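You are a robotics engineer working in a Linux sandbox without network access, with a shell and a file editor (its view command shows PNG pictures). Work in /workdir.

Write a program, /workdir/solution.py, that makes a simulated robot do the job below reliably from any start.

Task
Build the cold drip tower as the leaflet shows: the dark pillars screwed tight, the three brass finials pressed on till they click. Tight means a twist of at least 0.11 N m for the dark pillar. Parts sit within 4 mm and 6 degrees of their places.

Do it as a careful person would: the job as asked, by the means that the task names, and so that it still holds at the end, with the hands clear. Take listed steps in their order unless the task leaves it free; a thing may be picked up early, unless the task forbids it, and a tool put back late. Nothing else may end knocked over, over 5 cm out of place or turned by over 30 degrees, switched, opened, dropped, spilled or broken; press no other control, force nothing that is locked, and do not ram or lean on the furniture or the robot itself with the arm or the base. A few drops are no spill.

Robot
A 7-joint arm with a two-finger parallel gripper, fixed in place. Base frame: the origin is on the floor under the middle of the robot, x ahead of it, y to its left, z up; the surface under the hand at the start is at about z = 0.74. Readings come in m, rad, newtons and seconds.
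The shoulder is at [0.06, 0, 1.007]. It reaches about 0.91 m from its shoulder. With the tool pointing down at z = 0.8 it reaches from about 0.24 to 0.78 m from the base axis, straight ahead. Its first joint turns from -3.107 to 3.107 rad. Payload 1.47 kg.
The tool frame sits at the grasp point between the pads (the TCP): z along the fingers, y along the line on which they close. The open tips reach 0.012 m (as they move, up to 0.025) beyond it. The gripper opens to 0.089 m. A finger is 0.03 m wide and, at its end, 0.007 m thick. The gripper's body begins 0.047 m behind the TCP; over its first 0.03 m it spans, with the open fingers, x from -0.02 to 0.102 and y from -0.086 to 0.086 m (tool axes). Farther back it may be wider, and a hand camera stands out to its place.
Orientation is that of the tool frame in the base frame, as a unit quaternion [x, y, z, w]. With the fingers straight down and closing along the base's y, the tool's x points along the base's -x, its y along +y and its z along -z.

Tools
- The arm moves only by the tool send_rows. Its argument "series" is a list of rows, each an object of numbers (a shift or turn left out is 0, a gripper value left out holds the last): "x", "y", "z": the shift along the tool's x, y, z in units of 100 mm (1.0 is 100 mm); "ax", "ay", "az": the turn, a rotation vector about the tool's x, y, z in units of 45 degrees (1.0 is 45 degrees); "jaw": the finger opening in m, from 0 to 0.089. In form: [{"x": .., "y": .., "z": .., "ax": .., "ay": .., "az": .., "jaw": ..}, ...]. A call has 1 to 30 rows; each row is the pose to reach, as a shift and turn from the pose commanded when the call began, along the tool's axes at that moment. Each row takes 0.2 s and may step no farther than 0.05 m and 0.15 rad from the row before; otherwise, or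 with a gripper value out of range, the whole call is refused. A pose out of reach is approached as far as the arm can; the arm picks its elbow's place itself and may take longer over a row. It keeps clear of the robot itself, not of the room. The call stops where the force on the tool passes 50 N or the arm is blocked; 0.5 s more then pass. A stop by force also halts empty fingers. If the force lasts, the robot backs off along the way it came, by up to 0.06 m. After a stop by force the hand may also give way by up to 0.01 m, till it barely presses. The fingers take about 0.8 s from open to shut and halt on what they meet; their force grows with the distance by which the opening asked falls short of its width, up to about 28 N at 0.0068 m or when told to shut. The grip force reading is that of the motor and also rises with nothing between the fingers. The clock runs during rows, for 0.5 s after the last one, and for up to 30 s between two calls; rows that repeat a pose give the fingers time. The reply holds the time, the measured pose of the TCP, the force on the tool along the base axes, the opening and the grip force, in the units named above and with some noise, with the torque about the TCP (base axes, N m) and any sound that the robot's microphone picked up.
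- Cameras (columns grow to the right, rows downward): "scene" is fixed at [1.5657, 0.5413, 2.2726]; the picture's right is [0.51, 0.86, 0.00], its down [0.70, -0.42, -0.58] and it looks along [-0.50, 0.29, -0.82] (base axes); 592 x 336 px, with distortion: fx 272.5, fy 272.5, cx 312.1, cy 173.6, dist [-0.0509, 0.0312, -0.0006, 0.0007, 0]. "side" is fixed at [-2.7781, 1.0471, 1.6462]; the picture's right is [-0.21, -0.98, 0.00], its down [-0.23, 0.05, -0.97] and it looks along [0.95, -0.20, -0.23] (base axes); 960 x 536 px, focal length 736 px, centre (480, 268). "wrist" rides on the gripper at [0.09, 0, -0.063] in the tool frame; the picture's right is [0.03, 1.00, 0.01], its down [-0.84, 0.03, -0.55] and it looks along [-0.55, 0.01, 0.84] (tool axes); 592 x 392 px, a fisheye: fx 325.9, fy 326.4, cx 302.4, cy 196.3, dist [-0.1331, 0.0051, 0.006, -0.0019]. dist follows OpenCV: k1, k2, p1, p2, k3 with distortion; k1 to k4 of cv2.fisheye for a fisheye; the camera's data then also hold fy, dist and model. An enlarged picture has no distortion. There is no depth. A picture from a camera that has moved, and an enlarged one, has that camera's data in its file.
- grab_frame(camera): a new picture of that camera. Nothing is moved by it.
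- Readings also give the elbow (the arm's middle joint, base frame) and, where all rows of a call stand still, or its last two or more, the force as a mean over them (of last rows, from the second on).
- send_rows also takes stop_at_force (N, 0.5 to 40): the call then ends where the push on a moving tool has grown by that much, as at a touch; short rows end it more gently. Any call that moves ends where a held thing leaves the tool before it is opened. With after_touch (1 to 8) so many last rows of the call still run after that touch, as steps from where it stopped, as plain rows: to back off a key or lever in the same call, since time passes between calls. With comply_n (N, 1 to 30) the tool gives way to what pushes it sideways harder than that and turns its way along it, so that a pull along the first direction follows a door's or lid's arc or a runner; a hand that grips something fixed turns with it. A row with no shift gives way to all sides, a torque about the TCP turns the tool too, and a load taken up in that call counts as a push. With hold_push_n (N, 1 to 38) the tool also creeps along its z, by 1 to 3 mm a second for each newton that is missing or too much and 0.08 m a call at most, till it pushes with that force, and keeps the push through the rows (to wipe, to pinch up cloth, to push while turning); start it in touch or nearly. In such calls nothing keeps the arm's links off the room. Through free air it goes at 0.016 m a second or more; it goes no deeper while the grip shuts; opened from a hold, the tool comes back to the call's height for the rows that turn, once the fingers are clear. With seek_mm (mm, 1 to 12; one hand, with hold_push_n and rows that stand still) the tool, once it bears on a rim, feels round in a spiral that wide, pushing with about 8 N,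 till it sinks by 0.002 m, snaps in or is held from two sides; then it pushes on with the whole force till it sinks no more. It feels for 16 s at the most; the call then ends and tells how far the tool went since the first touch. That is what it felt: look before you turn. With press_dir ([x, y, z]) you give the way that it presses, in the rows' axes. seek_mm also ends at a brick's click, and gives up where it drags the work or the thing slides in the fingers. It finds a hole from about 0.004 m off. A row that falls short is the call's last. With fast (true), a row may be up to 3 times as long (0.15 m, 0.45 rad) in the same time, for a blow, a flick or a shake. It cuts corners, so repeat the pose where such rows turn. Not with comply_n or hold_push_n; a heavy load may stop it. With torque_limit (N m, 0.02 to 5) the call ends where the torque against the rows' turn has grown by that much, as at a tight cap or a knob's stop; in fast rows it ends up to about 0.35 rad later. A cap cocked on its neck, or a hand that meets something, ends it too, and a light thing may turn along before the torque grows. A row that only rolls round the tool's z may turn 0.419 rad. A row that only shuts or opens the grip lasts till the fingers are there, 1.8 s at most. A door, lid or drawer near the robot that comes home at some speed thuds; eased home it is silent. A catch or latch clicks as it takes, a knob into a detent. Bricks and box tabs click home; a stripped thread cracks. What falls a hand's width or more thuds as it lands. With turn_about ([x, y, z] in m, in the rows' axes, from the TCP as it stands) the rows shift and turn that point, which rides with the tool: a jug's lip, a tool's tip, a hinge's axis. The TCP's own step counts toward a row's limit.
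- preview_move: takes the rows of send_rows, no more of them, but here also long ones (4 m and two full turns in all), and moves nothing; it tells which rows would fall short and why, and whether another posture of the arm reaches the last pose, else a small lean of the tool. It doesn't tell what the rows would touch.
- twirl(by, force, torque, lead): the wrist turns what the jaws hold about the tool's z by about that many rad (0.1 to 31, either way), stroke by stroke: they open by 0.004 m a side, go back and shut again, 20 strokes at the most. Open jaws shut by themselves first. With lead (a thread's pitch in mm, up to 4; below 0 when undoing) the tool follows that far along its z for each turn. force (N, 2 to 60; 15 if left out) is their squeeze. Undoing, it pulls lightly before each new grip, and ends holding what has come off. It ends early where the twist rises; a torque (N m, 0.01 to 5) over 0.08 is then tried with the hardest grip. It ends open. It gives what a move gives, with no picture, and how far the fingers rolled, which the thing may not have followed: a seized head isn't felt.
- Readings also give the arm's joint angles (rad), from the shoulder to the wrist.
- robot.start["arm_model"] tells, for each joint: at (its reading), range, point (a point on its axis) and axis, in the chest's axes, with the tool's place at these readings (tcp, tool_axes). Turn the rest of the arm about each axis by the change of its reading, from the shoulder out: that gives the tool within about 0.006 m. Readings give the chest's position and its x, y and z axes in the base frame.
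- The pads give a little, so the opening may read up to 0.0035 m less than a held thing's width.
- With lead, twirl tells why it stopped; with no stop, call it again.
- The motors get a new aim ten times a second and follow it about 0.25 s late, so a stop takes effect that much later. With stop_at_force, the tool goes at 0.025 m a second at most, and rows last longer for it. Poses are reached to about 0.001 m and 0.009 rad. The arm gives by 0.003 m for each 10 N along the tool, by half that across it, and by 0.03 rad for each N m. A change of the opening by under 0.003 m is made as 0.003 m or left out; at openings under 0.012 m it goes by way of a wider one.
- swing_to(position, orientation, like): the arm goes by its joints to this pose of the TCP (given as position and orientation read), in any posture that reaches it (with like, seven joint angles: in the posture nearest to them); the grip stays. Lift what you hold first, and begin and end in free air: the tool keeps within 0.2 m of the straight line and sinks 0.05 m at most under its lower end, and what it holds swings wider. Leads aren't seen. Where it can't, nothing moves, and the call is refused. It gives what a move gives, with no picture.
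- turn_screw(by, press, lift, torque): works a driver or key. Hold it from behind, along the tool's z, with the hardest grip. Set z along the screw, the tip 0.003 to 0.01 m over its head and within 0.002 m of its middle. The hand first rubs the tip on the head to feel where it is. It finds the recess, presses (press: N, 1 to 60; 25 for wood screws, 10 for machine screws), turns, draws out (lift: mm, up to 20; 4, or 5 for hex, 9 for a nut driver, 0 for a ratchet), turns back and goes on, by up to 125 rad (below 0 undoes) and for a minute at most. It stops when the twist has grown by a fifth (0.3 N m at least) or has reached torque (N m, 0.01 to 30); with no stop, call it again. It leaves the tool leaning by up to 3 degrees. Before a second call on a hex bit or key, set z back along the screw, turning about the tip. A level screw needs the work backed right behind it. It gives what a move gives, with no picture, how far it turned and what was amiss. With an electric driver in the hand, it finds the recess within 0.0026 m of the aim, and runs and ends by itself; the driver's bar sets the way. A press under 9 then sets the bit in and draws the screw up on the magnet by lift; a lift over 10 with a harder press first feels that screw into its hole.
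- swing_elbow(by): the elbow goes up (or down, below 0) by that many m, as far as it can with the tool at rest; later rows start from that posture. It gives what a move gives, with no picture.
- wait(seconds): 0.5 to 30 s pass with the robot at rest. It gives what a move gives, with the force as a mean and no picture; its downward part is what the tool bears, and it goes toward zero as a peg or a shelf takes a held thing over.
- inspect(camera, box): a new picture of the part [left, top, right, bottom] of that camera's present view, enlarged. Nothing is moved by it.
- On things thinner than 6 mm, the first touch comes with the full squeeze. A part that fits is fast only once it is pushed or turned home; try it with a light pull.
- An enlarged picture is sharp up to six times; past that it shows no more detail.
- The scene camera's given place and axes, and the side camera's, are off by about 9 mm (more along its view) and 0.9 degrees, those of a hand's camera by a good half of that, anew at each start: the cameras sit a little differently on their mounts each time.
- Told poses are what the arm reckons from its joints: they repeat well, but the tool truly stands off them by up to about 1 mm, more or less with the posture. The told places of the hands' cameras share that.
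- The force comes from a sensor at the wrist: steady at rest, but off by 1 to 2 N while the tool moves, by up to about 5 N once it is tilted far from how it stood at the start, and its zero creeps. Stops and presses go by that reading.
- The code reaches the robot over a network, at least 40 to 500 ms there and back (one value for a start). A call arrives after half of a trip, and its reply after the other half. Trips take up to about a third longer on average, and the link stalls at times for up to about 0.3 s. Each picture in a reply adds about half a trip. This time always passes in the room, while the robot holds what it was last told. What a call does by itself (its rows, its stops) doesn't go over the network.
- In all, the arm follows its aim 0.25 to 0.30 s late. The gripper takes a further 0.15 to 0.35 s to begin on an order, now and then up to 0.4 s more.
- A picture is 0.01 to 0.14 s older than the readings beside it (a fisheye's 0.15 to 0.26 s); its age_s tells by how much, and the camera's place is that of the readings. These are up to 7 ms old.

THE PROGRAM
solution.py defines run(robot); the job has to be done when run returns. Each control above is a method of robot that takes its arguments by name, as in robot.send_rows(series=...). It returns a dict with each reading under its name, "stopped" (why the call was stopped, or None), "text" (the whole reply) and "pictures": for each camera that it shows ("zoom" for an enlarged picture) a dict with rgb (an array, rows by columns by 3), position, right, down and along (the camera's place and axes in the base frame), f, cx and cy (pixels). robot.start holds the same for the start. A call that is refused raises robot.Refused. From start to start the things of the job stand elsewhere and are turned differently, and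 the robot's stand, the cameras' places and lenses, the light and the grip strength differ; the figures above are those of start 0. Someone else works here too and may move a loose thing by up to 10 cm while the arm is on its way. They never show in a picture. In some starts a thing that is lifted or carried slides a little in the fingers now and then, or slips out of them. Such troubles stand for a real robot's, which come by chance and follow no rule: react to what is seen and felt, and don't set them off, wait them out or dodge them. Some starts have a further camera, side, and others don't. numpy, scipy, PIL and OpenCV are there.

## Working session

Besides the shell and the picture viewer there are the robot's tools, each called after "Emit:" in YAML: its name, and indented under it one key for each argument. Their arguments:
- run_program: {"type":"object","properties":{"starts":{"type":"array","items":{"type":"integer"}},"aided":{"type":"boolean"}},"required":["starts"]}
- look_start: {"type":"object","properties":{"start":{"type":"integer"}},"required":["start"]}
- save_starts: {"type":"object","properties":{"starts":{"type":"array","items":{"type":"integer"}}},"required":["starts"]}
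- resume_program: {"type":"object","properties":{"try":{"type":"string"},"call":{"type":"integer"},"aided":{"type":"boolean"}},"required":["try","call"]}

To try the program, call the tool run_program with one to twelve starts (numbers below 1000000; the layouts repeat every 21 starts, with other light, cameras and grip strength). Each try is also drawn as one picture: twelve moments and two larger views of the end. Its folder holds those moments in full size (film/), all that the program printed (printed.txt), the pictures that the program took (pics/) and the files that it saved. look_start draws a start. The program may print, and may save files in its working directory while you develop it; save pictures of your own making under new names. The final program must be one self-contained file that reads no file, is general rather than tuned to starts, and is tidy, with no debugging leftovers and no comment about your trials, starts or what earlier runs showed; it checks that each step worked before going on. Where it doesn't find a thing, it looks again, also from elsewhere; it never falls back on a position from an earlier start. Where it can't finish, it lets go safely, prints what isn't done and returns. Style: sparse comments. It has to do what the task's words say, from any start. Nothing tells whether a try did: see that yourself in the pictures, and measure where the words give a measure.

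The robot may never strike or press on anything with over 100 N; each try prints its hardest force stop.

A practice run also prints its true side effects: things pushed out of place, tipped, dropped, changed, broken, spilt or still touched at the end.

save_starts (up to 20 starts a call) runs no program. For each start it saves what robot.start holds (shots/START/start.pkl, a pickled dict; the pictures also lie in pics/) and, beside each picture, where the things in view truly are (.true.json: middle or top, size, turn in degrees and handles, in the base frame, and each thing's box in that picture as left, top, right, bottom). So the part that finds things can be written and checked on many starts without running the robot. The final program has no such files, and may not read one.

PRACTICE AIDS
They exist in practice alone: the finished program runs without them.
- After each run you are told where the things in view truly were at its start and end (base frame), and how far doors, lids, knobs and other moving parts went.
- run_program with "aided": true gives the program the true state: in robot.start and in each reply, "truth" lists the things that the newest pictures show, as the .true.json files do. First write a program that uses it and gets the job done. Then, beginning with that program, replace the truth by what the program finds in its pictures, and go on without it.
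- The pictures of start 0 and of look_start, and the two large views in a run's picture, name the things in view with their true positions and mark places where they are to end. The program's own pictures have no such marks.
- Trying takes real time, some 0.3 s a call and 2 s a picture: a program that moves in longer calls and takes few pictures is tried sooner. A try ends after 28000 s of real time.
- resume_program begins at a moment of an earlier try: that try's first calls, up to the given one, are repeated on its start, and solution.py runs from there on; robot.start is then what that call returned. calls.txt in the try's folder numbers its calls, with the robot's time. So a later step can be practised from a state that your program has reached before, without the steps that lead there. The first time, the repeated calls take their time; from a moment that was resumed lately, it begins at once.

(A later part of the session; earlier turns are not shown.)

```bash
cd /workdir && wc -l src/* dev/* && cat src/10_geometry.py src/15_parts.py src/20_view.py
```

```text
   113 src/10_geometry.py
   146 src/15_parts.py
   272 src/20_view.py
    94 src/30_arm.py
   221 src/40_hand.py
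   307 src/50_eye.py
   342 src/60_build.py
    47 dev/ba.py
     6 dev/cal.pkl
    45 dev/collect.py
    10 dev/ed.py
   104 dev/hooks.py
    11 dev/lay.py
     3 dev/lg.sh
     3 dev/ln.sh
     5 dev/mk.sh
    18 dev/mont.py
    20 dev/off.py
    14 dev/pic.py
    20 dev/prof.py
    15 dev/rp.py
    26 dev/sm.py
    28 dev/t_cal.py
    37 dev/t_dims.py
    20 dev/t_find.py
    11 dev/truth.py
    80 dev/xlib.py
  2018 total
"""Builds the cold drip tower, guided by the wrist camera and the force sensor."""
import copy
import functools
import heapq
import itertools
from dataclasses import dataclass, field

import cv2
import numpy as np
from scipy import ndimage
from scipy.optimize import least_squares
from scipy.spatial.transform import Rotation

MM = 0.001
EX, EY, UP = np.eye(3)


class Trouble(Exception):
    """A step did not work out."""


class Lost(Trouble):
    """A part has slipped from its place in the fingers."""


# ---------------------------------------------------------------- geometry

def norm(v):
    return np.linalg.norm(v, axis=-1)


def unit(v):
    return v / norm(v)[..., None]


def wrap(angle, period=2 * np.pi):
    return (angle + period / 2) % period - period / 2


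def heading(angle):
    return np.stack([np.cos(angle), np.sin(angle), np.zeros_like(angle)], -1)


def bearing(v):
    return np.arctan2(v[..., 1], v[..., 0])


def at_height(p, z):
    return np.array([p[0], p[1], z])


def turn(vector):
    return Rotation.from_rotvec(vector).as_matrix()


def turn_of(matrix):
    return Rotation.from_matrix(matrix).as_rotvec()


def angle_between(a, b):
    return np.arctan2(norm(np.cross(a, b)), np.dot(a, b))


def turn_onto(a, b):
    axis = np.cross(a, b)
    return turn(axis / (norm(axis) + 1e-12) * angle_between(a, b))


def tool_axes(azimuth, lean=0.0):
    """Fingers down and leaning towards azimuth, the side on which the camera sits."""
    out = heading(azimuth)
    z = np.sin(lean) * out - np.cos(lean) * UP
    x = np.cos(lean) * out + np.sin(lean) * UP
    return np.stack([x, np.cross(z, x), z], 1)


def spokes(count, normal=UP):
    return heading(np.arange(count) * 2 * np.pi / count) @ turn_onto(UP, normal).T


def shifted(pose, shift):
    return pose[0] + shift, pose[1]


def carried(balls, pose):
    return np.c_[pose[0] + balls[:, :3] @ pose[1].T, balls[:, 3]]


def post(foot, height, radius):
    """An upright cylinder in the form (foot, axis, length, radius)."""
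    return np.r_[foot, UP, height, radius]


def gaps(balls, cylinders):
    """For each ball (x, y, z, radius), its gap to the nearest of the cylinders."""
    offset = balls[:, None, :3] - cylinders[:, :3]
    along = (offset * cylinders[:, 3:6]).sum(2)
    beside = np.sqrt(np.maximum((offset ** 2).sum(2) - along ** 2, 0)) - cylinders[:, 7]
    beyond = np.maximum(-along, along - cylinders[:, 6])
    distances = np.hypot(np.maximum(beside, 0), np.maximum(beyond, 0)) + np.minimum(np.maximum(beside, beyond), 0)
    return distances.min(1) - balls[:, 3]


def clearance(balls, cylinders):
    return gaps(np.atleast_2d(balls), cylinders).min()


def disc(radius, step):
    ticks = np.arange(-int(radius / step), int(radius / step) + 1) * step
    points = np.stack(np.meshgrid(ticks, ticks, [0.0]), -1).reshape(-1, 3)
    return points[norm(points) <= radius]


# ---------------------------------------------------------------- the kit
# Measures are millimetres of a kit with its pillars 66 mm from the middle; the scale is measured.

PITCH_RADIUS = 66
THIRDS = np.arange(3) * 2 * np.pi / 3


@dataclass(eq=False)
class Kind:
    """A part that is round about its axis; heights count from its lowest point."""
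    name: str
    stack: list                                  # cylinders (radius, top), from the bottom up
    rings: list                                  # edges (radius, height, degrees seen to each side)
    flanks: list = field(default_factory=list)   # outlines of cylinders (radius, bottom, top)
    domes: list = field(default_factory=list)    # outlines of balls (radius, height, from and to degrees)
    holes: list = field(default_factory=list)    # edges (radius, height) of the three pillar holes
    tints: list = field(default_factory=list)    # (radius, height, whether the colour there is warm)
    count: int = 1
    rest: float = 0                              # its height over the table in the kit
    grip: tuple = (0, 0, 0)                      # width, height, and the lowest height for the fingertips
    entry: float = 0                             # how far it slides into its seat
    proud: float = 0                             # how much of that is left to screwing or pressing

    @property
    def height(self):
        return self.stack[-1][1]

    @property
    def radius(self):
        return max(radius for radius, _ in self.stack)


BASE = Kind("tower base", [(89, 28), (42, 35)], [(87.4, 28, 180), (41.7, 35, 180), (37.1, 35, 180)],
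            holes=[(4.2, 28), (7.15, 28)], tints=[(20, 28, True), (80, 28, True)])
INSERT = Kind("insert", [(7.15, 0)], [(4.2, 0, 180), (7.15, 0, 180)])
DARK = Kind("dark pillar", [(4, 10), (10.5, 118), (4, 141)], [(10.4, 11, 80), (10.3, 118, 150), (3.1, 141, 180)],
            [(10.4, 14, 116), (3.9, 122, 138)], tints=[(0, 60, True), (0, 85, True), (0, 110, True)],
            count=3, rest=10, grip=(21, 104, 80), entry=10, proud=5)
PALE = Kind("pale pillar", [(10.5, 130), (4, 150)], [(10.5, 2, 80), (10.4, 130, 150), (3.9, 149.2, 180)],
            [(10.5, 4, 128), (3.9, 134, 148)], tints=[(0, 70, True), (0, 100, True), (0, 125, True)],
            count=3, rest=20, grip=(21, 116, 90), entry=13)
CARAFE = Kind("glass carafe", [(36, 50), (31, 62), (25, 70), (22.4, 92)],
              [(22.4, 70, 180), (22.4, 85.8, 180), (36, 4.5, 80)], [(36.1, 5, 40)],
              tints=[(22.4, 78, True), (0, 20, False)], grip=(44.8, 84, 73), entry=7)
SHELF = Kind("round shelf", [(82, 10)], [(81.9, 9.7, 180), (21.2, 10, 180)], holes=[(4.8, 10)],
             tints=[(35, 10, True), (74, 10, True)], count=2, rest=15, grip=(67, 7, 1.5), entry=23)
TUBE = Kind("glass tube", [(19.5, 12), (28, 85)], [(28.2, 66, 180), (28.2, 76.2, 180)], [(28.1, 15, 84)],
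            tints=[(28.3, 71, False), (0, 40, False), (0, 64, False)], grip=(56, 72, 50), entry=12)
BASKET = Kind("coffee basket", [(24, 60), (28, 70)], [(27.9, 69.7, 180), (23.8, 70, 180), (23.8, 0, 80)],
              [(24, 4, 45)], tints=[(8, 66, True), (36, 70, False)], grip=(56, 67, 60.5), entry=60)
CUP = Kind("brass drip cup", [(12, 24), (19.5, 34), (25, 49)], [(25.1, 49, 180), (21.4, 49, 180)], [(25.3, 36, 48)],
           tints=[(12, 45, True), (23, 49, True)], rest=24, grip=(50, 45, 36.5), entry=12)
GLOBE = Kind("glass globe", [(19.8, 12), (36, 24), (44.5, 76), (36, 85), (27.4, 103)],
             [(27.3, 86, 180), (27.3, 99, 180)], domes=[(44.4, 50, 60, 180)],
             tints=[(27.4, 92, False), (20, 50, False)], grip=(54.4, 96, 86), entry=12)
COVER = Kind("globe cover", [(23, 7), (29, 13), (10, 33)], [(28.9, 13, 180), (9.6, 31.4, 180)], [(9.7, 23, 31)],
             tints=[(21, 13, True), (39, 13, False)], grip=(19.5, 27, 15.5), entry=7)
FINIAL = Kind("brass finial", [(8.5, 11), (9.3, 24)], [(8.2, 0, 70)], [(8.45, 1, 10)], [(9.35, 15.4, 0, 110)],
              tints=[(0, 5, True), (0, 17, True)], count=3, grip=(19, 15.4, 5), entry=10, proud=3)
KIT = [SHELF, BASKET, COVER, GLOBE, CARAFE, CUP, TUBE, DARK, PALE, FINIAL]


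@dataclass(eq=False)
class Part:
    kind: Kind
    size: float                # metres for each millimetre of its kind
    foot: np.ndarray
    axes: np.ndarray = field(default_factory=lambda: np.eye(3))
    score: float = 0.0

    @property
    def axis(self):
        return self.axes[:, 2]

    @property
    def middle(self):
        return self.at(self.kind.height / 2)

    @property
    def top(self):
        return self.at(self.kind.height)

    @property
    def radius(self):
        return self.kind.radius * self.size

    @property
    def entry(self):
        return self.kind.entry * self.size

    @property
    def width(self):
        """The opening of the fingers that hold it; in a shelf's middle hole a finger bears with its edges."""
        if self.kind is SHELF:
            return self.radius - np.sqrt((SHELF.rings[1][0] * self.size) ** 2 - (15 * MM) ** 2)
        return self.kind.grip[0] * self.size

    @property
    def tilt(self):
        return angle_between(self.axis, UP)

    @property
    def lying(self):
        return self.tilt > 0.6

    def at(self, height):
        return self.foot + height * self.size * self.axis

    def pillar_places(self, height):
        return self.at(height) + PITCH_RADIUS * self.size * heading(THIRDS) @ self.axes.T

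    def cylinders(self):
        bottoms = [0] + [top for _, top in self.kind.stack]
        return np.array([np.r_[self.at(bottom), self.axis, (top - bottom) * self.size, radius * self.size]
                         for bottom, (radius, top) in zip(bottoms, self.kind.stack)])

    def balls(self):
        balls = []
        for cylinder in self.cylinders():
            length, radius = cylinder[6:]
            thick = radius if radius < 12 * MM else min(8 * MM, length / 2)
            ring = (radius - thick) * spokes(int((radius - thick) / (3 * MM)) + 1, self.axis)
            for height in np.linspace(thick, length - thick, int(length / (18 * MM)) + 1):
                balls += [np.r_[point, thick] for point in cylinder[:3] + height * self.axis + ring]
        return np.array(balls)

    def placed(self, foot, axes=None, score=0.0):
        return Part(self.kind, self.size, foot, self.axes if axes is None else axes, score)

    def nudged(self, change):
        """Shifted and turned about its middle."""
        spin = turn(change[3:])
        return self.placed(self.middle + change[:3] + spin @ (self.foot - self.middle), spin @ self.axes)

    def carried(self, pose):
        """From the tool frame into the base frame."""
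        return self.placed(pose[0] + pose[1] @ self.foot, pose[1] @ self.axes)

    def seen_from(self, pose):
        """From the base frame into the tool frame."""
        return self.placed((self.foot - pose[0]) @ pose[1], pose[1].T @ self.axes, self.score)

    def update(self, seen):
        self.foot, self.axes, self.score = seen.foot, seen.axes, seen.score


# ---------------------------------------------------------------- pictures

class View:
    """A wrist picture with its camera, corrected by the error (shift, turn) of its mount."""

    def __init__(self, picture, mount):
        self.picture = picture
        self.tones = np.log(np.asarray(picture["rgb"], np.float32) + 25)
        self.warmth = self.tones[..., 0] - self.tones[..., 2]
        self.focal = np.array([picture["f"], picture.get("fy", picture["f"])])
        self.middle = np.array([picture["cx"], picture["cy"]]) - 0.5
        self.fisheye = list(picture["dist"]) if picture.get("model") == "fisheye" else None
        self.clear = np.ones(self.tones.shape[:2], np.float32)
        self.remount(mount)

    def remount(self, mount):
        told = np.stack([self.picture[name] for name in ("right", "down", "along")], 1)
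        self.origin = self.picture["position"] + told @ mount[:3]
        self.axes = told @ turn(mount[3:])

    def project(self, points):
        local = (points - self.origin) @ self.axes
        if self.fisheye is None:
            flat = local[..., :2] / np.maximum(local[..., 2:], 1e-4)
        else:
            off = np.hypot(local[..., 0], local[..., 1]) + 1e-12
            angle = np.arctan2(off, local[..., 2])
            bent = angle * np.polyval(np.r_[self.fisheye[::-1], 1], angle ** 2)
            flat = local[..., :2] * (np.where(angle < 0.93, bent, 9) / off)[..., None]
        return flat * self.focal + self.middle

    def rays(self, pixels):
        flat = cv2.fisheye.undistortPoints(((pixels - self.middle) / self.focal)[None], np.eye(3), np.array(self.fisheye))
        return unit(np.c_[flat[0], np.ones(len(pixels))] @ self.axes.T)

    def facing(self, points, least=0.7):
        return np.flatnonzero(unit(points - self.origin) @ self.axes[:, 2] > least)

    def pixel_size(self, point):
        return norm(point - self.origin) / self.focal[0]

    def hide(self, points):
        """Marks what lies behind the hull of these points as not to be seen."""
        pixels = self.project(points[self.facing(points, 0.6 if self.fisheye else 0.3)])
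        if len(pixels) > 2:
            cv2.fillConvexPoly(self.clear, cv2.convexHull(np.round(pixels).astype(np.int32)), 0)

    def without(self, parts):
        """The same view with these parts blotted out."""
        view = copy.copy(self)
        view.clear = self.clear.copy()
        for cylinder in (cylinder for part in parts for cylinder in part.cylinders()):
            rim = cylinder[:3] + (cylinder[7] + 1.5 * MM) * spokes(24, cylinder[3:6])
            view.hide(np.vstack([rim, rim + cylinder[6] * cylinder[3:6]]))
        return view

    def edge_field(self, blur):
        """Direction of the edges as a doubled angle, about 1 long at any clear edge."""
        smooth = cv2.GaussianBlur(self.tones, (0, 0), blur)
        across, down = (cv2.Sobel(smooth, cv2.CV_32F, *order, scale=blur / 8) for order in ((1, 0), (0, 1)))
        xx, yy, xy = (across ** 2).sum(2), (down ** 2).sum(2), (across * down).sum(2)
        weight = self.clear / (xx + yy + 0.04 ** 2)
        return np.dstack([(xx - yy) * weight, 2 * xy * weight, self.clear])

    def silhouettes(self, point, neutral):
        """The same view with nothing in it but the shapes of brass things, free of reflections."""
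        width = int(2 * MM / self.pixel_size(point)) * 2 + 1
        glare = (self.picture["rgb"][..., 0] > 248).astype(np.float32)
        glare *= cv2.blur(glare, (12 * width, 12 * width)) < 0.3
        brass = np.clip(cv2.GaussianBlur(self.warmth + 0.8 * glare, (0, 0), 0.7) - neutral, 0.25, 0.8)
        brass = cv2.morphologyEx(brass, cv2.MORPH_CLOSE, cv2.getStructuringElement(cv2.MORPH_ELLIPSE, (width, width)))
        view = copy.copy(self)
        view.tones, view.warmth = np.dstack([brass] * 3), brass + neutral - 0.25
        return view


def lookup(image, pixels):
    return cv2.remap(image, pixels.astype(np.float32), None, cv2.INTER_LINEAR)


def arc(radius, first, last, spacing):
    count = int(np.sqrt(radius * 20) * np.radians(last - first) / spacing) + 1
    angles = np.radians(first + (last - first) * (np.arange(count) + 0.5) / count)
    return [(np.cos(angle), side * np.sin(angle)) for angle in angles for side in (-1, 1)]


@functools.cache
def edge_points(kind, spacing, holes):
    """Places and directions of the edges: to the front, sideways, along the axis, across the ray, along x and y."""
    circles = [(*ring, 0, 0) for ring in kind.rings]
    circles += [(*hole, 180, x, y) for hole in kind.holes if holes for x, y, _ in PITCH_RADIUS * heading(THIRDS)]
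    rows = [[(radius * cos, radius * sin, height, 0, x, y), (-sin, cos, 0, 0, 0, 0)]
            for radius, height, seen, x, y in circles for cos, sin in arc(radius, 0, seen, spacing)]
    rows += [[(0, radius * sin, height, radius * cos, 0, 0), (0, cos, 0, -sin, 0, 0)]
             for radius, height, first, last in kind.domes for cos, sin in arc(radius, first, last, spacing)]
    rows += [[(0, side * radius, height, 0, 0, 0), (0, 0, 1, 0, 0, 0)] for radius, bottom, top in kind.flanks
             for height in np.linspace(bottom, top, int((top - bottom) / spacing) + 2) for side in (-1, 1)]
    return np.moveaxis(np.array(rows), 1, 0)


def outline(part, view, spacing, feet=None, holes=True):
    """For each place of the part's foot: pixels along its edges, their normals, and their shares of its length."""
    places, directions = edge_points(part.kind, spacing, holes)
    feet = part.foot[None] if feet is None else feet
    ray = unit(view.origin - feet - part.middle + part.foot)
    side = unit(np.cross(part.axis, ray) + 1e-9)
    front = np.cross(side, part.axis) * np.sign(ray @ part.axis)[:, None]
    frames = np.stack(np.broadcast_arrays(front, side, part.axis, np.cross(ray, side), *part.axes.T[:2]), 1)
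    points, directions = feet[:, None] + part.size * places @ frames, directions @ frames
    pixels = view.project(points)
    along = unit(view.project(points + 1e-4 * directions) - pixels + 1e-12)
    lengths = np.sqrt(1.001 - (directions * unit(points - view.origin)).sum(2) ** 2)
    return pixels, along[..., ::-1] * [1, -1], lengths / lengths.sum(1, keepdims=True)


def edge_scores(part, views, feet, step):
    """How well the part's outline lies on edges, from 0 to 1, for each place of its foot."""
    total, seen = np.zeros((2, len(feet)))
    for view in views:
        near = view.facing(feet + part.middle - part.foot)
        if not len(near):
            continue
        edges = view.edge_field(max(0.8, 0.4 * step / np.median(view.pixel_size(feet[near]))))
        for batch in np.array_split(near, len(near) // 4000 + 1):
            pixels, normals, shares = outline(part, view, 4 if part.kind is FINIAL else 9, feet[batch], False)
            found, (nx, ny) = lookup(edges, pixels), np.moveaxis(normals, 2, 0)
            total[batch] += (shares * (found[..., 0] * (nx * nx - ny * ny) + found[..., 1] * 2 * nx * ny)).sum(1)
            seen[batch] += (shares * found[..., 2]).sum(1)
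    return total / np.maximum(seen, min(1.5, 0.8 * seen.max(initial=0.3)))


def tint_scores(part, views, feet, neutral):
    """How well the part's colours are met, from 0 to 1, for each place of its foot."""
    total, seen = np.zeros((2, len(part.kind.tints), len(feet)))
    for view in views:
        warmth = np.dstack([view.warmth, view.clear])
        near = view.facing(feet + part.middle - part.foot)
        for batch in np.array_split(near, len(near) // 20000 + 1) if len(near) else []:
            for index, (radius, height, tint) in enumerate(part.kind.tints):
                ring = part.size * (height * part.axis + radius * spokes(8 if radius else 1, part.axis))
                found = lookup(warmth, view.project(feet[batch, None] + ring))
                excess = found[..., 0] - neutral
                met = excess / 0.15 - 0.6 if tint else 2 - excess / 0.17
                total[index, batch] += (np.clip(met, 0, 1) * found[..., 1]).mean(1)
                seen[index, batch] += found[..., 1].mean(1)
    return ((total + 0.02) / (seen + 0.05)).min(0)


def edge_offsets(view, pixels, normals, reach):
    """Distance in pixels along each normal to the likeliest edge, and that edge's weight."""
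    reach = max(reach, 1.5)
    step = max(0.5, reach / 12)
    offsets = np.arange(-np.ceil(reach / step) - 3, np.ceil(reach / step) + 4) * step
    line = pixels[:, None] + offsets[:, None] * normals[:, None]
    along = normals[:, None, ::-1] * [1, -1]
    tones = sum(np.exp(0.5 * lookup(view.tones, line + k * along)) for k in (-2, -1, 0, 1, 2))
    slope = norm(ndimage.gaussian_filter1d(tones, max(1, 1 / step), 1, order=1)) / step
    slope /= tones.mean((1, 2))[:, None]
    before, here, after = slope[:, 2:-4], slope[:, 3:-3], slope[:, 4:-2]
    strength = here / (here + 0.02)
    merit = strength * (here >= before) * (here > after) * np.exp(-(offsets[3:-3] / reach) ** 2)
    best = np.arange(len(pixels)), merit.argmax(1)
    fine = 0.5 * (after - before)[best] / np.maximum((2 * here - before - after)[best], 1e-9)
    clear = lookup(view.clear, line[:, 3:-3]).min(1) > 0.9
    weight = np.clip(here[best] / 0.012 - 0.4, 0, 1) * (merit[best] > 0) * clear
    return offsets[3:-3][best[1]] + np.clip(fine, -1, 1) * step, weight, clear


def refine(part, views, slack, reach=2 * MM, frame=np.eye(3)):
    """Fits the outline to the edges; slack is the doubt about its shift and turn along frame's axes."""
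    basis = np.kron(np.eye(2), frame) * slack
    state, fitted = np.zeros(6), part
    for width in np.geomspace(reach, 0.6 * MM, 6):
        slopes, misses, weights, met, seen = [], [], [], 0, 0
        for view in views:
            (pixels,), (normals,), (shares,) = outline(fitted, view, 2)
            pixel = view.pixel_size(fitted.middle)
            miss, weight, clear = edge_offsets(view, pixels, normals, width / pixel)
            moved = [outline(part.nudged(basis @ (state + step)), view, 2)[0][0] for step in 1e-3 * np.eye(6)]
            slopes.append(((np.array(moved) - pixels) * normals).sum(2).T * 1e3 * pixel)
            misses.append(miss * pixel)
            weights.append(weight * shares / shares.max() / (0.5 * MM + pixel) ** 2)
            met += shares @ (weight * (np.abs(miss) * pixel < 0.4 * MM + 0.5 * pixel))
            seen += shares @ clear
        slope, miss, weight = np.vstack(slopes), np.concatenate(misses), np.concatenate(weights)
        change = np.zeros(6)
        for spread in (1, 0.5, 0.3, 0.3):
            trust = weight / (1 + ((miss - slope @ change) / (spread * width)) ** 2)
            change = np.linalg.solve((slope.T * trust) @ slope + np.eye(6), (slope.T * trust) @ miss - state)
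        state += change
        fitted = part.nudged(basis @ state)
        fitted.score = met / max(seen, 0.3)
    return fitted


def search(guesses, views, shifts, step, neutral=None, count=1):
    """The best distinct places of a part among the guesses, each tried at all the shifts."""
    found = []
    for guess in guesses:
        feet = guess.foot + shifts
        tint = np.ones(len(feet)) if neutral is None else tint_scores(guess, views, feet, neutral)
        feet, tint = feet[tint > 0.41], tint[tint > 0.41]
        scores = edge_scores(guess, views, feet, step) * np.minimum(1, tint / 0.7)
        for _ in range(count if len(feet) else 0):
            best = scores.argmax()
            found.append(guess.placed(feet[best], score=scores[best]))
            scores[norm(feet - feet[best]) < 1.6 * guess.kind.radius * guess.size] = -1
    distinct = []
    for part in sorted(found, key=lambda part: -part.score):
        if all(norm(part.middle - other.middle) > 1.6 * part.kind.radius * part.size for other in distinct):
            distinct.append(part)
    return distinct[:count]


def spin_to_holes(part, views):
    """The base or a shelf, turned about its axis so that its holes lie on the dark spots."""
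    angles = np.radians(np.arange(360))
    rings = np.array([PITCH_RADIUS + off for off in (-1.5, 1.5, -8, 8)])[:, None, None] * heading(angles)
    points = part.at(part.kind.holes[0][1]) + part.size * rings @ part.axes.T
    darkness = np.zeros(360)
    for view in views:
        pixels = view.project(points)
        red = lookup(view.tones, pixels)[..., 0]
        darkness += (red[2:].min(0) - red[:2].mean(0)) * (lookup(view.clear, pixels).min(0) > 0.9)
    darkness = ndimage.gaussian_filter1d(darkness.reshape(3, 120).sum(0), 2, mode="wrap")
    return part.placed(part.foot, part.axes @ turn(angles[darkness.argmax()] * UP))


def shade(pillar, views):
    """How much lighter a standing pillar is than the board round its foot."""
    points = np.stack([np.linspace(pillar.at(60), pillar.at(110), 12), pillar.at(5) + 19 * MM * spokes(12)])
    reds = [lookup(view.tones, view.project(points))[..., 0] for view in views]
    return np.median([np.median(body) - np.percentile(board, 70) for body, board in reds])


def stereo_points(views):
    """Points of the room that two successive views have in common."""
    sift, features, points = cv2.SIFT_create(contrastThreshold=0.015), [], []
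    for view in views:
        spots, looks = sift.detectAndCompute(view.picture["rgb"], view.clear.astype(np.uint8))
        if len(spots) > 2:
            features.append((view.origin, view.rays(np.array([spot.pt for spot in spots]) - 0.25), looks))
    for (here, rays, looks), (there, next_rays, next_looks) in zip(features, features[1:]):
        meeting = np.abs(unit(np.cross(rays, there - here)) @ next_rays.T) < 0.007
        for pair in cv2.BFMatcher().knnMatch(looks, next_looks, 2, mask=meeting.astype(np.uint8)):
            if len(pair) == 2 and pair[0].distance < min(0.6 * pair[1].distance, 250):
                ray, other = rays[pair[0].queryIdx], next_rays[pair[0].trainIdx]
                points.append(here + np.linalg.lstsq(np.c_[ray, -other], there - here, rcond=None)[0][0] * ray)
    return np.reshape(points, (-1, 3))


def leaflet_cylinders(points, table):
    """The leaflet, which is the largest sloping plane among the points, as a pile of level cylinders."""
    points = points[(points[:, 2] > table + 0.02) & (points[:, 2] < table + 0.35) & (norm(points[:, :2]) < 1.2)]
    sheet, chance = [], np.random.default_rng(0)
    for _ in range(2000 if len(points) > 40 else 0):
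        a, b, c = chance.choice(points, 3, replace=False)
        normal = unit(np.cross(b - a, c - a) + 1e-12)
        near = points[(np.abs((points - a) @ normal) < 5 * MM) & (norm(points - (a + b + c) / 3) < 0.3)]
        if len(near) > len(sheet) and 0.2 < abs(normal[2]) < 0.85:
            sheet = near
    if len(sheet) < 40:
        return []
    middle = sheet.mean(0)
    normal = np.linalg.svd(sheet - middle, full_matrices=False)[2][2]
    across = unit(np.cross(UP, normal))
    slope = np.cross(normal, across)
    left, right = np.percentile((sheet - middle) @ across, [1, 99]) + [-0.05, 0.05]
    return [np.r_[middle + left * across + (z - middle[2]) * slope / slope[2], across, right - left, 8 * MM]
            for z in table + np.arange(0, 0.29, 0.012)]
```

```bash
cd /workdir && cat src/30_arm.py src/40_hand.py
```

```text
# ---------------------------------------------------------------- the arm

OPEN = 0.089


class Arm:
    """Kinematics of the arm, used to try motions before they are made."""

    def __init__(self, start):
        model, chest = start["arm_model"], np.array(start["chest position"])
        self.at = np.array(model["at"])
        self.low, self.high = np.array(model["range"]).T
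        self.points = np.array(model["point"] + [model["tcp"]]) + chest
        self.axes = unit(np.array(model["axis"]))
        self.tool = Rotation.from_matrix(np.array(model["tool_axes"]).T).as_matrix()
        self.skew = np.array([np.cross(np.eye(3), axis) for axis in self.axes])
        self.shoulder = self.points[0]

    def forward(self, joints):
        """Joint points with the TCP last, joint axes, and the tool's axes."""
        change = (joints - self.at)[:, None, None]
        turns = np.eye(3) + np.sin(change) * self.skew + (1 - np.cos(change)) * self.skew @ self.skew
        frames = np.array(list(itertools.accumulate(turns, np.matmul)))
        links = np.einsum("nij,nj->ni", frames, np.diff(self.points, axis=0))
        points = np.cumsum(np.vstack([self.shoulder, links]), 0)
        return points, np.einsum("nij,nj->ni", frames, self.axes), frames[-1] @ self.tool

    def solve(self, pose, seed=None):
        """An elbow-up posture for the pose with room to spare in every joint, or None."""
        position, axes = pose
        azimuth, _, _, roll, outward, sideways = self.to_polar(pose)
        joints = np.array([azimuth, 0.2, 0, 1.7, sideways, 1.3 - 0.5 * outward, -roll] if seed is None else seed)
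        free = np.arange(7) != 2
        for _ in range(25):
            points, pivots, tool = self.forward(joints)
            error = np.r_[position - points[-1], 0.3 * turn_of(axes @ tool.T)]
            if norm(error) < 0.3 * MM:
                inside = np.all((joints > self.low + 0.12) & (joints < self.high - 0.12))
                return joints if inside and joints[3] > 0.65 and joints[5] > 0.15 else None
            jacobian = np.c_[np.cross(pivots, points[-1] - points[:7]), 0.3 * pivots][free]
            step = np.linalg.solve(jacobian @ jacobian.T + 1e-4 * np.eye(6), jacobian @ error)
            joints[free] += step / max(1, 2 * np.abs(step).max())
        return None

    def azimuth(self, point):
        return bearing(point - self.shoulder)

    def to_polar(self, pose):
        """Azimuth, radius, height, and the tool's roll and two leans against the radial."""
        position, axes = pose
        azimuth = self.azimuth(position)
        axes = turn(-azimuth * UP) @ axes
        lean = turn_onto(-UP, axes[:, 2])
        sideways, inward, _ = turn_of(lean)
        return np.array([azimuth, norm((position - self.shoulder)[:2]), position[2],
                         bearing(lean.T @ axes[:, 0]), -inward, sideways])

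    def from_polar(self, polar):
        azimuth, radius, height, roll, outward, sideways = polar
        axes = turn(azimuth * UP) @ turn([sideways, -outward, 0]) @ tool_axes(roll)
        return at_height(self.shoulder + radius * heading(azimuth), height), axes

    def balls(self, joints):
        points = self.forward(joints)[0]
        centres = np.vstack([np.linspace(points[3], points[4], 7), np.linspace(points[5], points[6], 3)])
        return np.c_[centres, np.full(len(centres), 0.06)]


def fingertip(opening):
    """How far the tips reach beyond the TCP at this opening."""
    return np.sqrt(0.055 ** 2 - (opening / 2 - 0.009) ** 2) - 0.030


def finger_corners(opening):
    sections = [(x, y, -back) for back, thick in ((0, 8), (42, 17)) for x in (-15.5, 15.5) for y in (0, thick)]
    return np.array(sections) * MM + [0, opening / 2, fingertip(opening)]


def finger_balls(opening):
    half, tip = opening / 2 / MM, fingertip(opening) / MM
    finger = [(x, half + 3.5, tip - back, 4) for x in (-12, 0, 12) for back in (4, 12)]
    finger += [(x, half + size, tip - back, size) for x in (-9, 9) for back, size in ((22, 6), (33, 8))]
    finger += [(0, half + 14, tip - 47, 15), (0, half + 25, tip - 62, 16), (0, half / 2 + 35, tip / 2 - 76, 18)]
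    return np.array(finger) * MM


def hand_balls(opening):
    """The gripper with its camera as balls (x, y, z, radius) in the tool frame."""
    body = np.array([(0, 0, -67, 20), (0, 22, -105, 40), (0, -22, -105, 40), (0, 0, -145, 44), (0, 0, -195, 46),
                     (0, 0, -247, 50), (95, 0, -75, 30), (68, 0, -110, 14), (45, 0, -135, 14)]) * MM
    finger = finger_balls(min(opening, OPEN))
    return np.vstack([finger, finger * [1, -1, 1, 1], body])


# ---------------------------------------------------------------- moving

MARGIN = 15 * MM


class Room:
    """All that the hand has to keep clear of."""

    def __init__(self):
        self.table = 0.74
        self.fixtures = []
        self.loose = []
        self.tower = []

    @property
    def plate(self):
        """The topmost of the base and the shelves in the tower."""
        return [part for part in self.tower if part.kind.holes][-1]

    def move_tower(self, plate):
        before = self.plate.foot, self.plate.axes
        for part in self.tower:
            part.update(part.seen_from(before).carried((plate.foot, plate.axes)))

    def cylinders(self, without=None):
        parts = [part.cylinders() for part in self.loose + self.tower if part is not without]
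        return np.vstack([post(np.zeros(3), self.table, 2)] + self.fixtures + parts)


class Hand:
    def __init__(self, robot, room):
        self.robot, self.room, self.arm = robot, room, Arm(robot.start)
        self.held = None           # the part in the fingers, in the tool frame
        self.clamp = 0.0           # the opening at which they closed on it
        self.sounds = ""
        self.note(robot.start)

    def note(self, reading):
        self.reading = reading
        self.pose = np.array(reading["position"]), Rotation.from_quat(reading["orientation"]).as_matrix()
        self.aim = self.pose
        self.opening = reading["grip_width"]
        self.joints = np.array(reading["joint angles"])
        self.sounds += " ".join(line for line in reading["text"].splitlines() if line.startswith("heard"))

    @property
    def snapped(self):
        return "snap" in self.sounds or "click" in self.sounds

    def rows(self, poses):
        (origin, axes), spin, rows = self.aim, np.zeros(3), []
        for place, tool in poses:
            short = turn_of(axes.T @ tool)
            spin = min((short, short - 2 * np.pi * unit(short + 1e-12)), key=lambda option: norm(option - spin))
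            step = np.r_[(place - origin) @ axes / 0.1, spin / (np.pi / 4)]
            rows.append(dict(zip(("x", "y", "z", "ax", "ay", "az"), step.tolist())))
        return rows

    def follow(self, poses, jaw=None, **options):
        """Goes through the poses, a row each; tells whether it got to the end."""
        for first in range(0, len(poses), 30):
            batch = poses[first:first + 30]
            rows = self.rows(batch)
            if jaw is not None:
                rows[0]["jaw"] = float(np.clip(jaw, 0, OPEN))
            self.note(self.robot.send_rows(series=rows, **options))
            if self.held and self.opening < self.clamp - 5 * MM:
                raise Lost(f"the {self.held.kind.name} slipped from the fingers")
            if self.reading["stopped"] or "hold_push_n" in options:
                return False
            self.aim = batch[-1]
        return True

    def line(self, goal, step=0.03, **options):
        (origin, axes), spin = self.aim, turn_of(goal[1] @ self.aim[1].T)
        count = int(max(norm(goal[0] - origin) / step, norm(spin) / 0.12)) + 1
        shares = np.arange(1, count + 1) / count
        return self.follow([(origin + k * (goal[0] - origin), turn(k * spin) @ axes) for k in shares] + [goal], **options)

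    def feel(self, shift, force=4, step=4 * MM):
        """Shifts gently; tells whether it touched something on the way."""
        start, way = self.aim, unit(shift)
        touched = not self.line(shifted(start, shift), step, stop_at_force=force)
        if touched:
            self.aim = shifted(start, (self.pose[0] - start[0]) @ way * way)
        return touched

    def settle(self, goal, point=np.zeros(3)):
        """Goes to the goal and trims the pose until this point of the tool frame is in place."""
        if not self.line(goal, 5 * MM, stop_at_force=5):
            raise Trouble("the hand met something in its way")
        for gain in (0.8, 0.6, 0.5):
            error = goal[0] + goal[1] @ point - self.pose[0] - self.pose[1] @ point
            skew = turn_of(goal[1] @ self.pose[1].T)
            if norm(error[:2]) < 0.5 * MM and abs(error[2]) < 1.2 * MM and norm(skew) < 0.008:
                break
            axes = turn(gain * skew * (norm(skew) > 0.005)) @ self.aim[1]
            self.line((self.aim[0] + gain * error + (self.aim[1] - axes) @ point, axes))

    def grip(self, opening):
        self.follow([self.aim] * 2, jaw=opening)

    def balls(self, opening=None):
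        """The hand and what it holds, with the fingers both as they are and at this opening."""
        balls = [hand_balls(width) for width in (self.opening, opening) if width is not None]
        return np.vstack(balls + [self.held.balls()] if self.held else balls)

    def posture(self, pose, cylinders, seed=None):
        joints = self.arm.solve(pose, seed)
        return joints if joints is not None and clearance(self.arm.balls(joints), cylinders) > MARGIN else None

    def fits(self, pose, opening=None):
        cylinders = self.room.cylinders()
        return clearance(carried(self.balls(opening), pose), cylinders) > MARGIN and self.posture(pose, cylinders) is not None

    def exits(self, pose, balls, cylinders, least=0.0):
        """Poses in free air straight above this one."""
        tightest = min(clearance(carried(balls, pose), cylinders) - MM, 3 * MM)
        joints = None
        for rise in np.r_[np.arange(0, least, 0.02), least + np.arange(0, 0.4, 0.02)]:
            raised = shifted(pose, rise * UP)
            gap = clearance(carried(balls, raised), cylinders)
            joints = self.posture(raised, cylinders, joints)
            if joints is None or gap < tightest:
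                return
            if gap > MARGIN and rise >= least:
                yield raised

    def arc(self, start, goal, step):
        first, last = self.arm.to_polar(start), self.arm.to_polar(goal)
        change = np.abs(last - first)
        length = norm(change[:3] * [max(first[1], last[1]), 1, 1])
        count = int(max(length, 0.29 * (abs((last - first)[[0, 3]].sum()) + norm(change[4:]) + change[0] / 2)) / step)
        return [self.arm.from_polar(polar) for polar in np.linspace(first, last, count + 2)[1:]]

    def passable(self, start, goal, balls, cylinders):
        poses = self.arc(start, goal, 0.02)
        if any(clearance(carried(balls, pose), cylinders) < 0.9 * MARGIN for pose in poses):
            return False
        joints = None
        for pose in poses[::2]:
            joints = self.posture(pose, cylinders, joints)
            if joints is None:
                return False
        return True

    def route(self, goal, balls, floor):
        """The shortest clear way of this form: straight up, round the shoulder above the floor, straight down."""
        cylinders = self.room.cylinders()
        starts, ends = (list(self.exits(pose, balls, cylinders))[::2] for pose in (self.aim, goal))
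        starts = starts or [shifted(self.aim, 0.03 * UP)]
        cylinders[0, 6] += floor
        vias = [self.arm.from_polar(np.r_[polar[0], radius, self.room.table + height, polar[3], polar[4:] * share])
                for polar in map(self.arm.to_polar, (self.aim, goal)) for share in (1, 0)
                for radius, height in ((0.6, 0.35), (0.3, 0.35), (0.48, 0.48), (0.38, 0.56))]
        nodes = ends + vias + starts
        queue = [(norm(pose[0] - self.aim[0]), [len(ends + vias) + k]) for k, pose in enumerate(starts)]
        reached = set()
        while queue:
            cost, way = heapq.heappop(queue)
            here = nodes[way[-1]]
            if way[-1] in reached or (len(way) > 1 and not self.passable(nodes[way[-2]], here, balls, cylinders)):
                continue
            if way[-1] < len(ends):
                return [nodes[k] for k in way]
            reached.add(way[-1])
            for k, there in enumerate(ends + vias):
                length = norm(there[0] - here[0]) + 0.1 * norm(turn_of(there[1].T @ here[1])) + 0.05
                heapq.heappush(queue, (cost + length + (k < len(ends)) * norm(there[0] - goal[0]), way + [k]))
        return None

    def legs(self, goal, opening=None):
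        """The poses along a clear way that the arm can go from its present posture, or None."""
        balls, far = self.balls(opening), norm((goal[0] - self.aim[0])[:2]) > 0.05
        way = far and self.route(goal, balls, 0.11) or self.route(goal, balls, 0)
        if not way:
            return None
        legs = [self.arc(start, end, 0.04) for start, end in zip([self.aim] + way, way + [goal])]
        poses = sum(legs, [])
        preview = self.robot.preview_move(series=self.rows(poses[::-(len(poses) // 30 + 1)][::-1]))
        return None if "short by" in preview["text"] else legs

    def travel(self, goal, opening=None):
        """Goes to the goal through free air; the fingers take their opening on the way."""
        legs = self.legs(goal, opening)
        if not legs:
            self.unwind()
            legs = self.legs(goal, opening)
        if not legs:
            raise Trouble("there is no clear way for the hand")
        self.go_along(legs, opening)

    def go_along(self, legs, opening=None):
        goal = legs[-1][-1]
        arrived = opening is None or norm(legs[0][-1][0] - self.aim[0]) < MM or self.follow(legs.pop(0))
        if not (arrived and self.follow([pose for leg in legs for pose in leg + leg[-1:]], jaw=opening)):
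            raise Trouble(f"the hand was held up: {self.reading['stopped']}")
        for _ in range(3):
            if norm(self.pose[0] - goal[0]) < 4 * MM and norm(turn_of(goal[1].T @ self.pose[1])) < 0.03:
                return
            self.aim = self.pose
            self.line(goal)
        raise Trouble("the arm falls short")

    @property
    def twisted(self):
        return max(abs(self.joints[2]), abs(self.joints[4]) - 1) > 1

    def unwind(self):
        """Rises well clear of everything and takes the posture with the elbow up and the camera outwards."""
        azimuth, _, _, roll, _, _ = self.arm.to_polar(self.aim)
        for aside, radius in itertools.product((0, 0.4, -0.4, 0.8, -0.8, 1.2, -1.2), (0.38, 0.46)):
            spot, goal = (self.arm.from_polar([azimuth + aside, radius, self.room.table + 0.52, angle, 0, 0])
                          for angle in (np.clip(roll, -2.8, 2.8), 0))
            if clearance(np.r_[spot[0], 0.2], self.room.cylinders()) > 0 and (legs := self.legs(spot)):
                self.go_along(legs)
                return self.note(self.robot.swing_to(position=goal[0].tolist(), like=self.arm.solve(goal).tolist(),
                                                     orientation=Rotation.from_matrix(goal[1]).as_quat().tolist()))
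        raise Trouble("the arm finds no way into free air")
```

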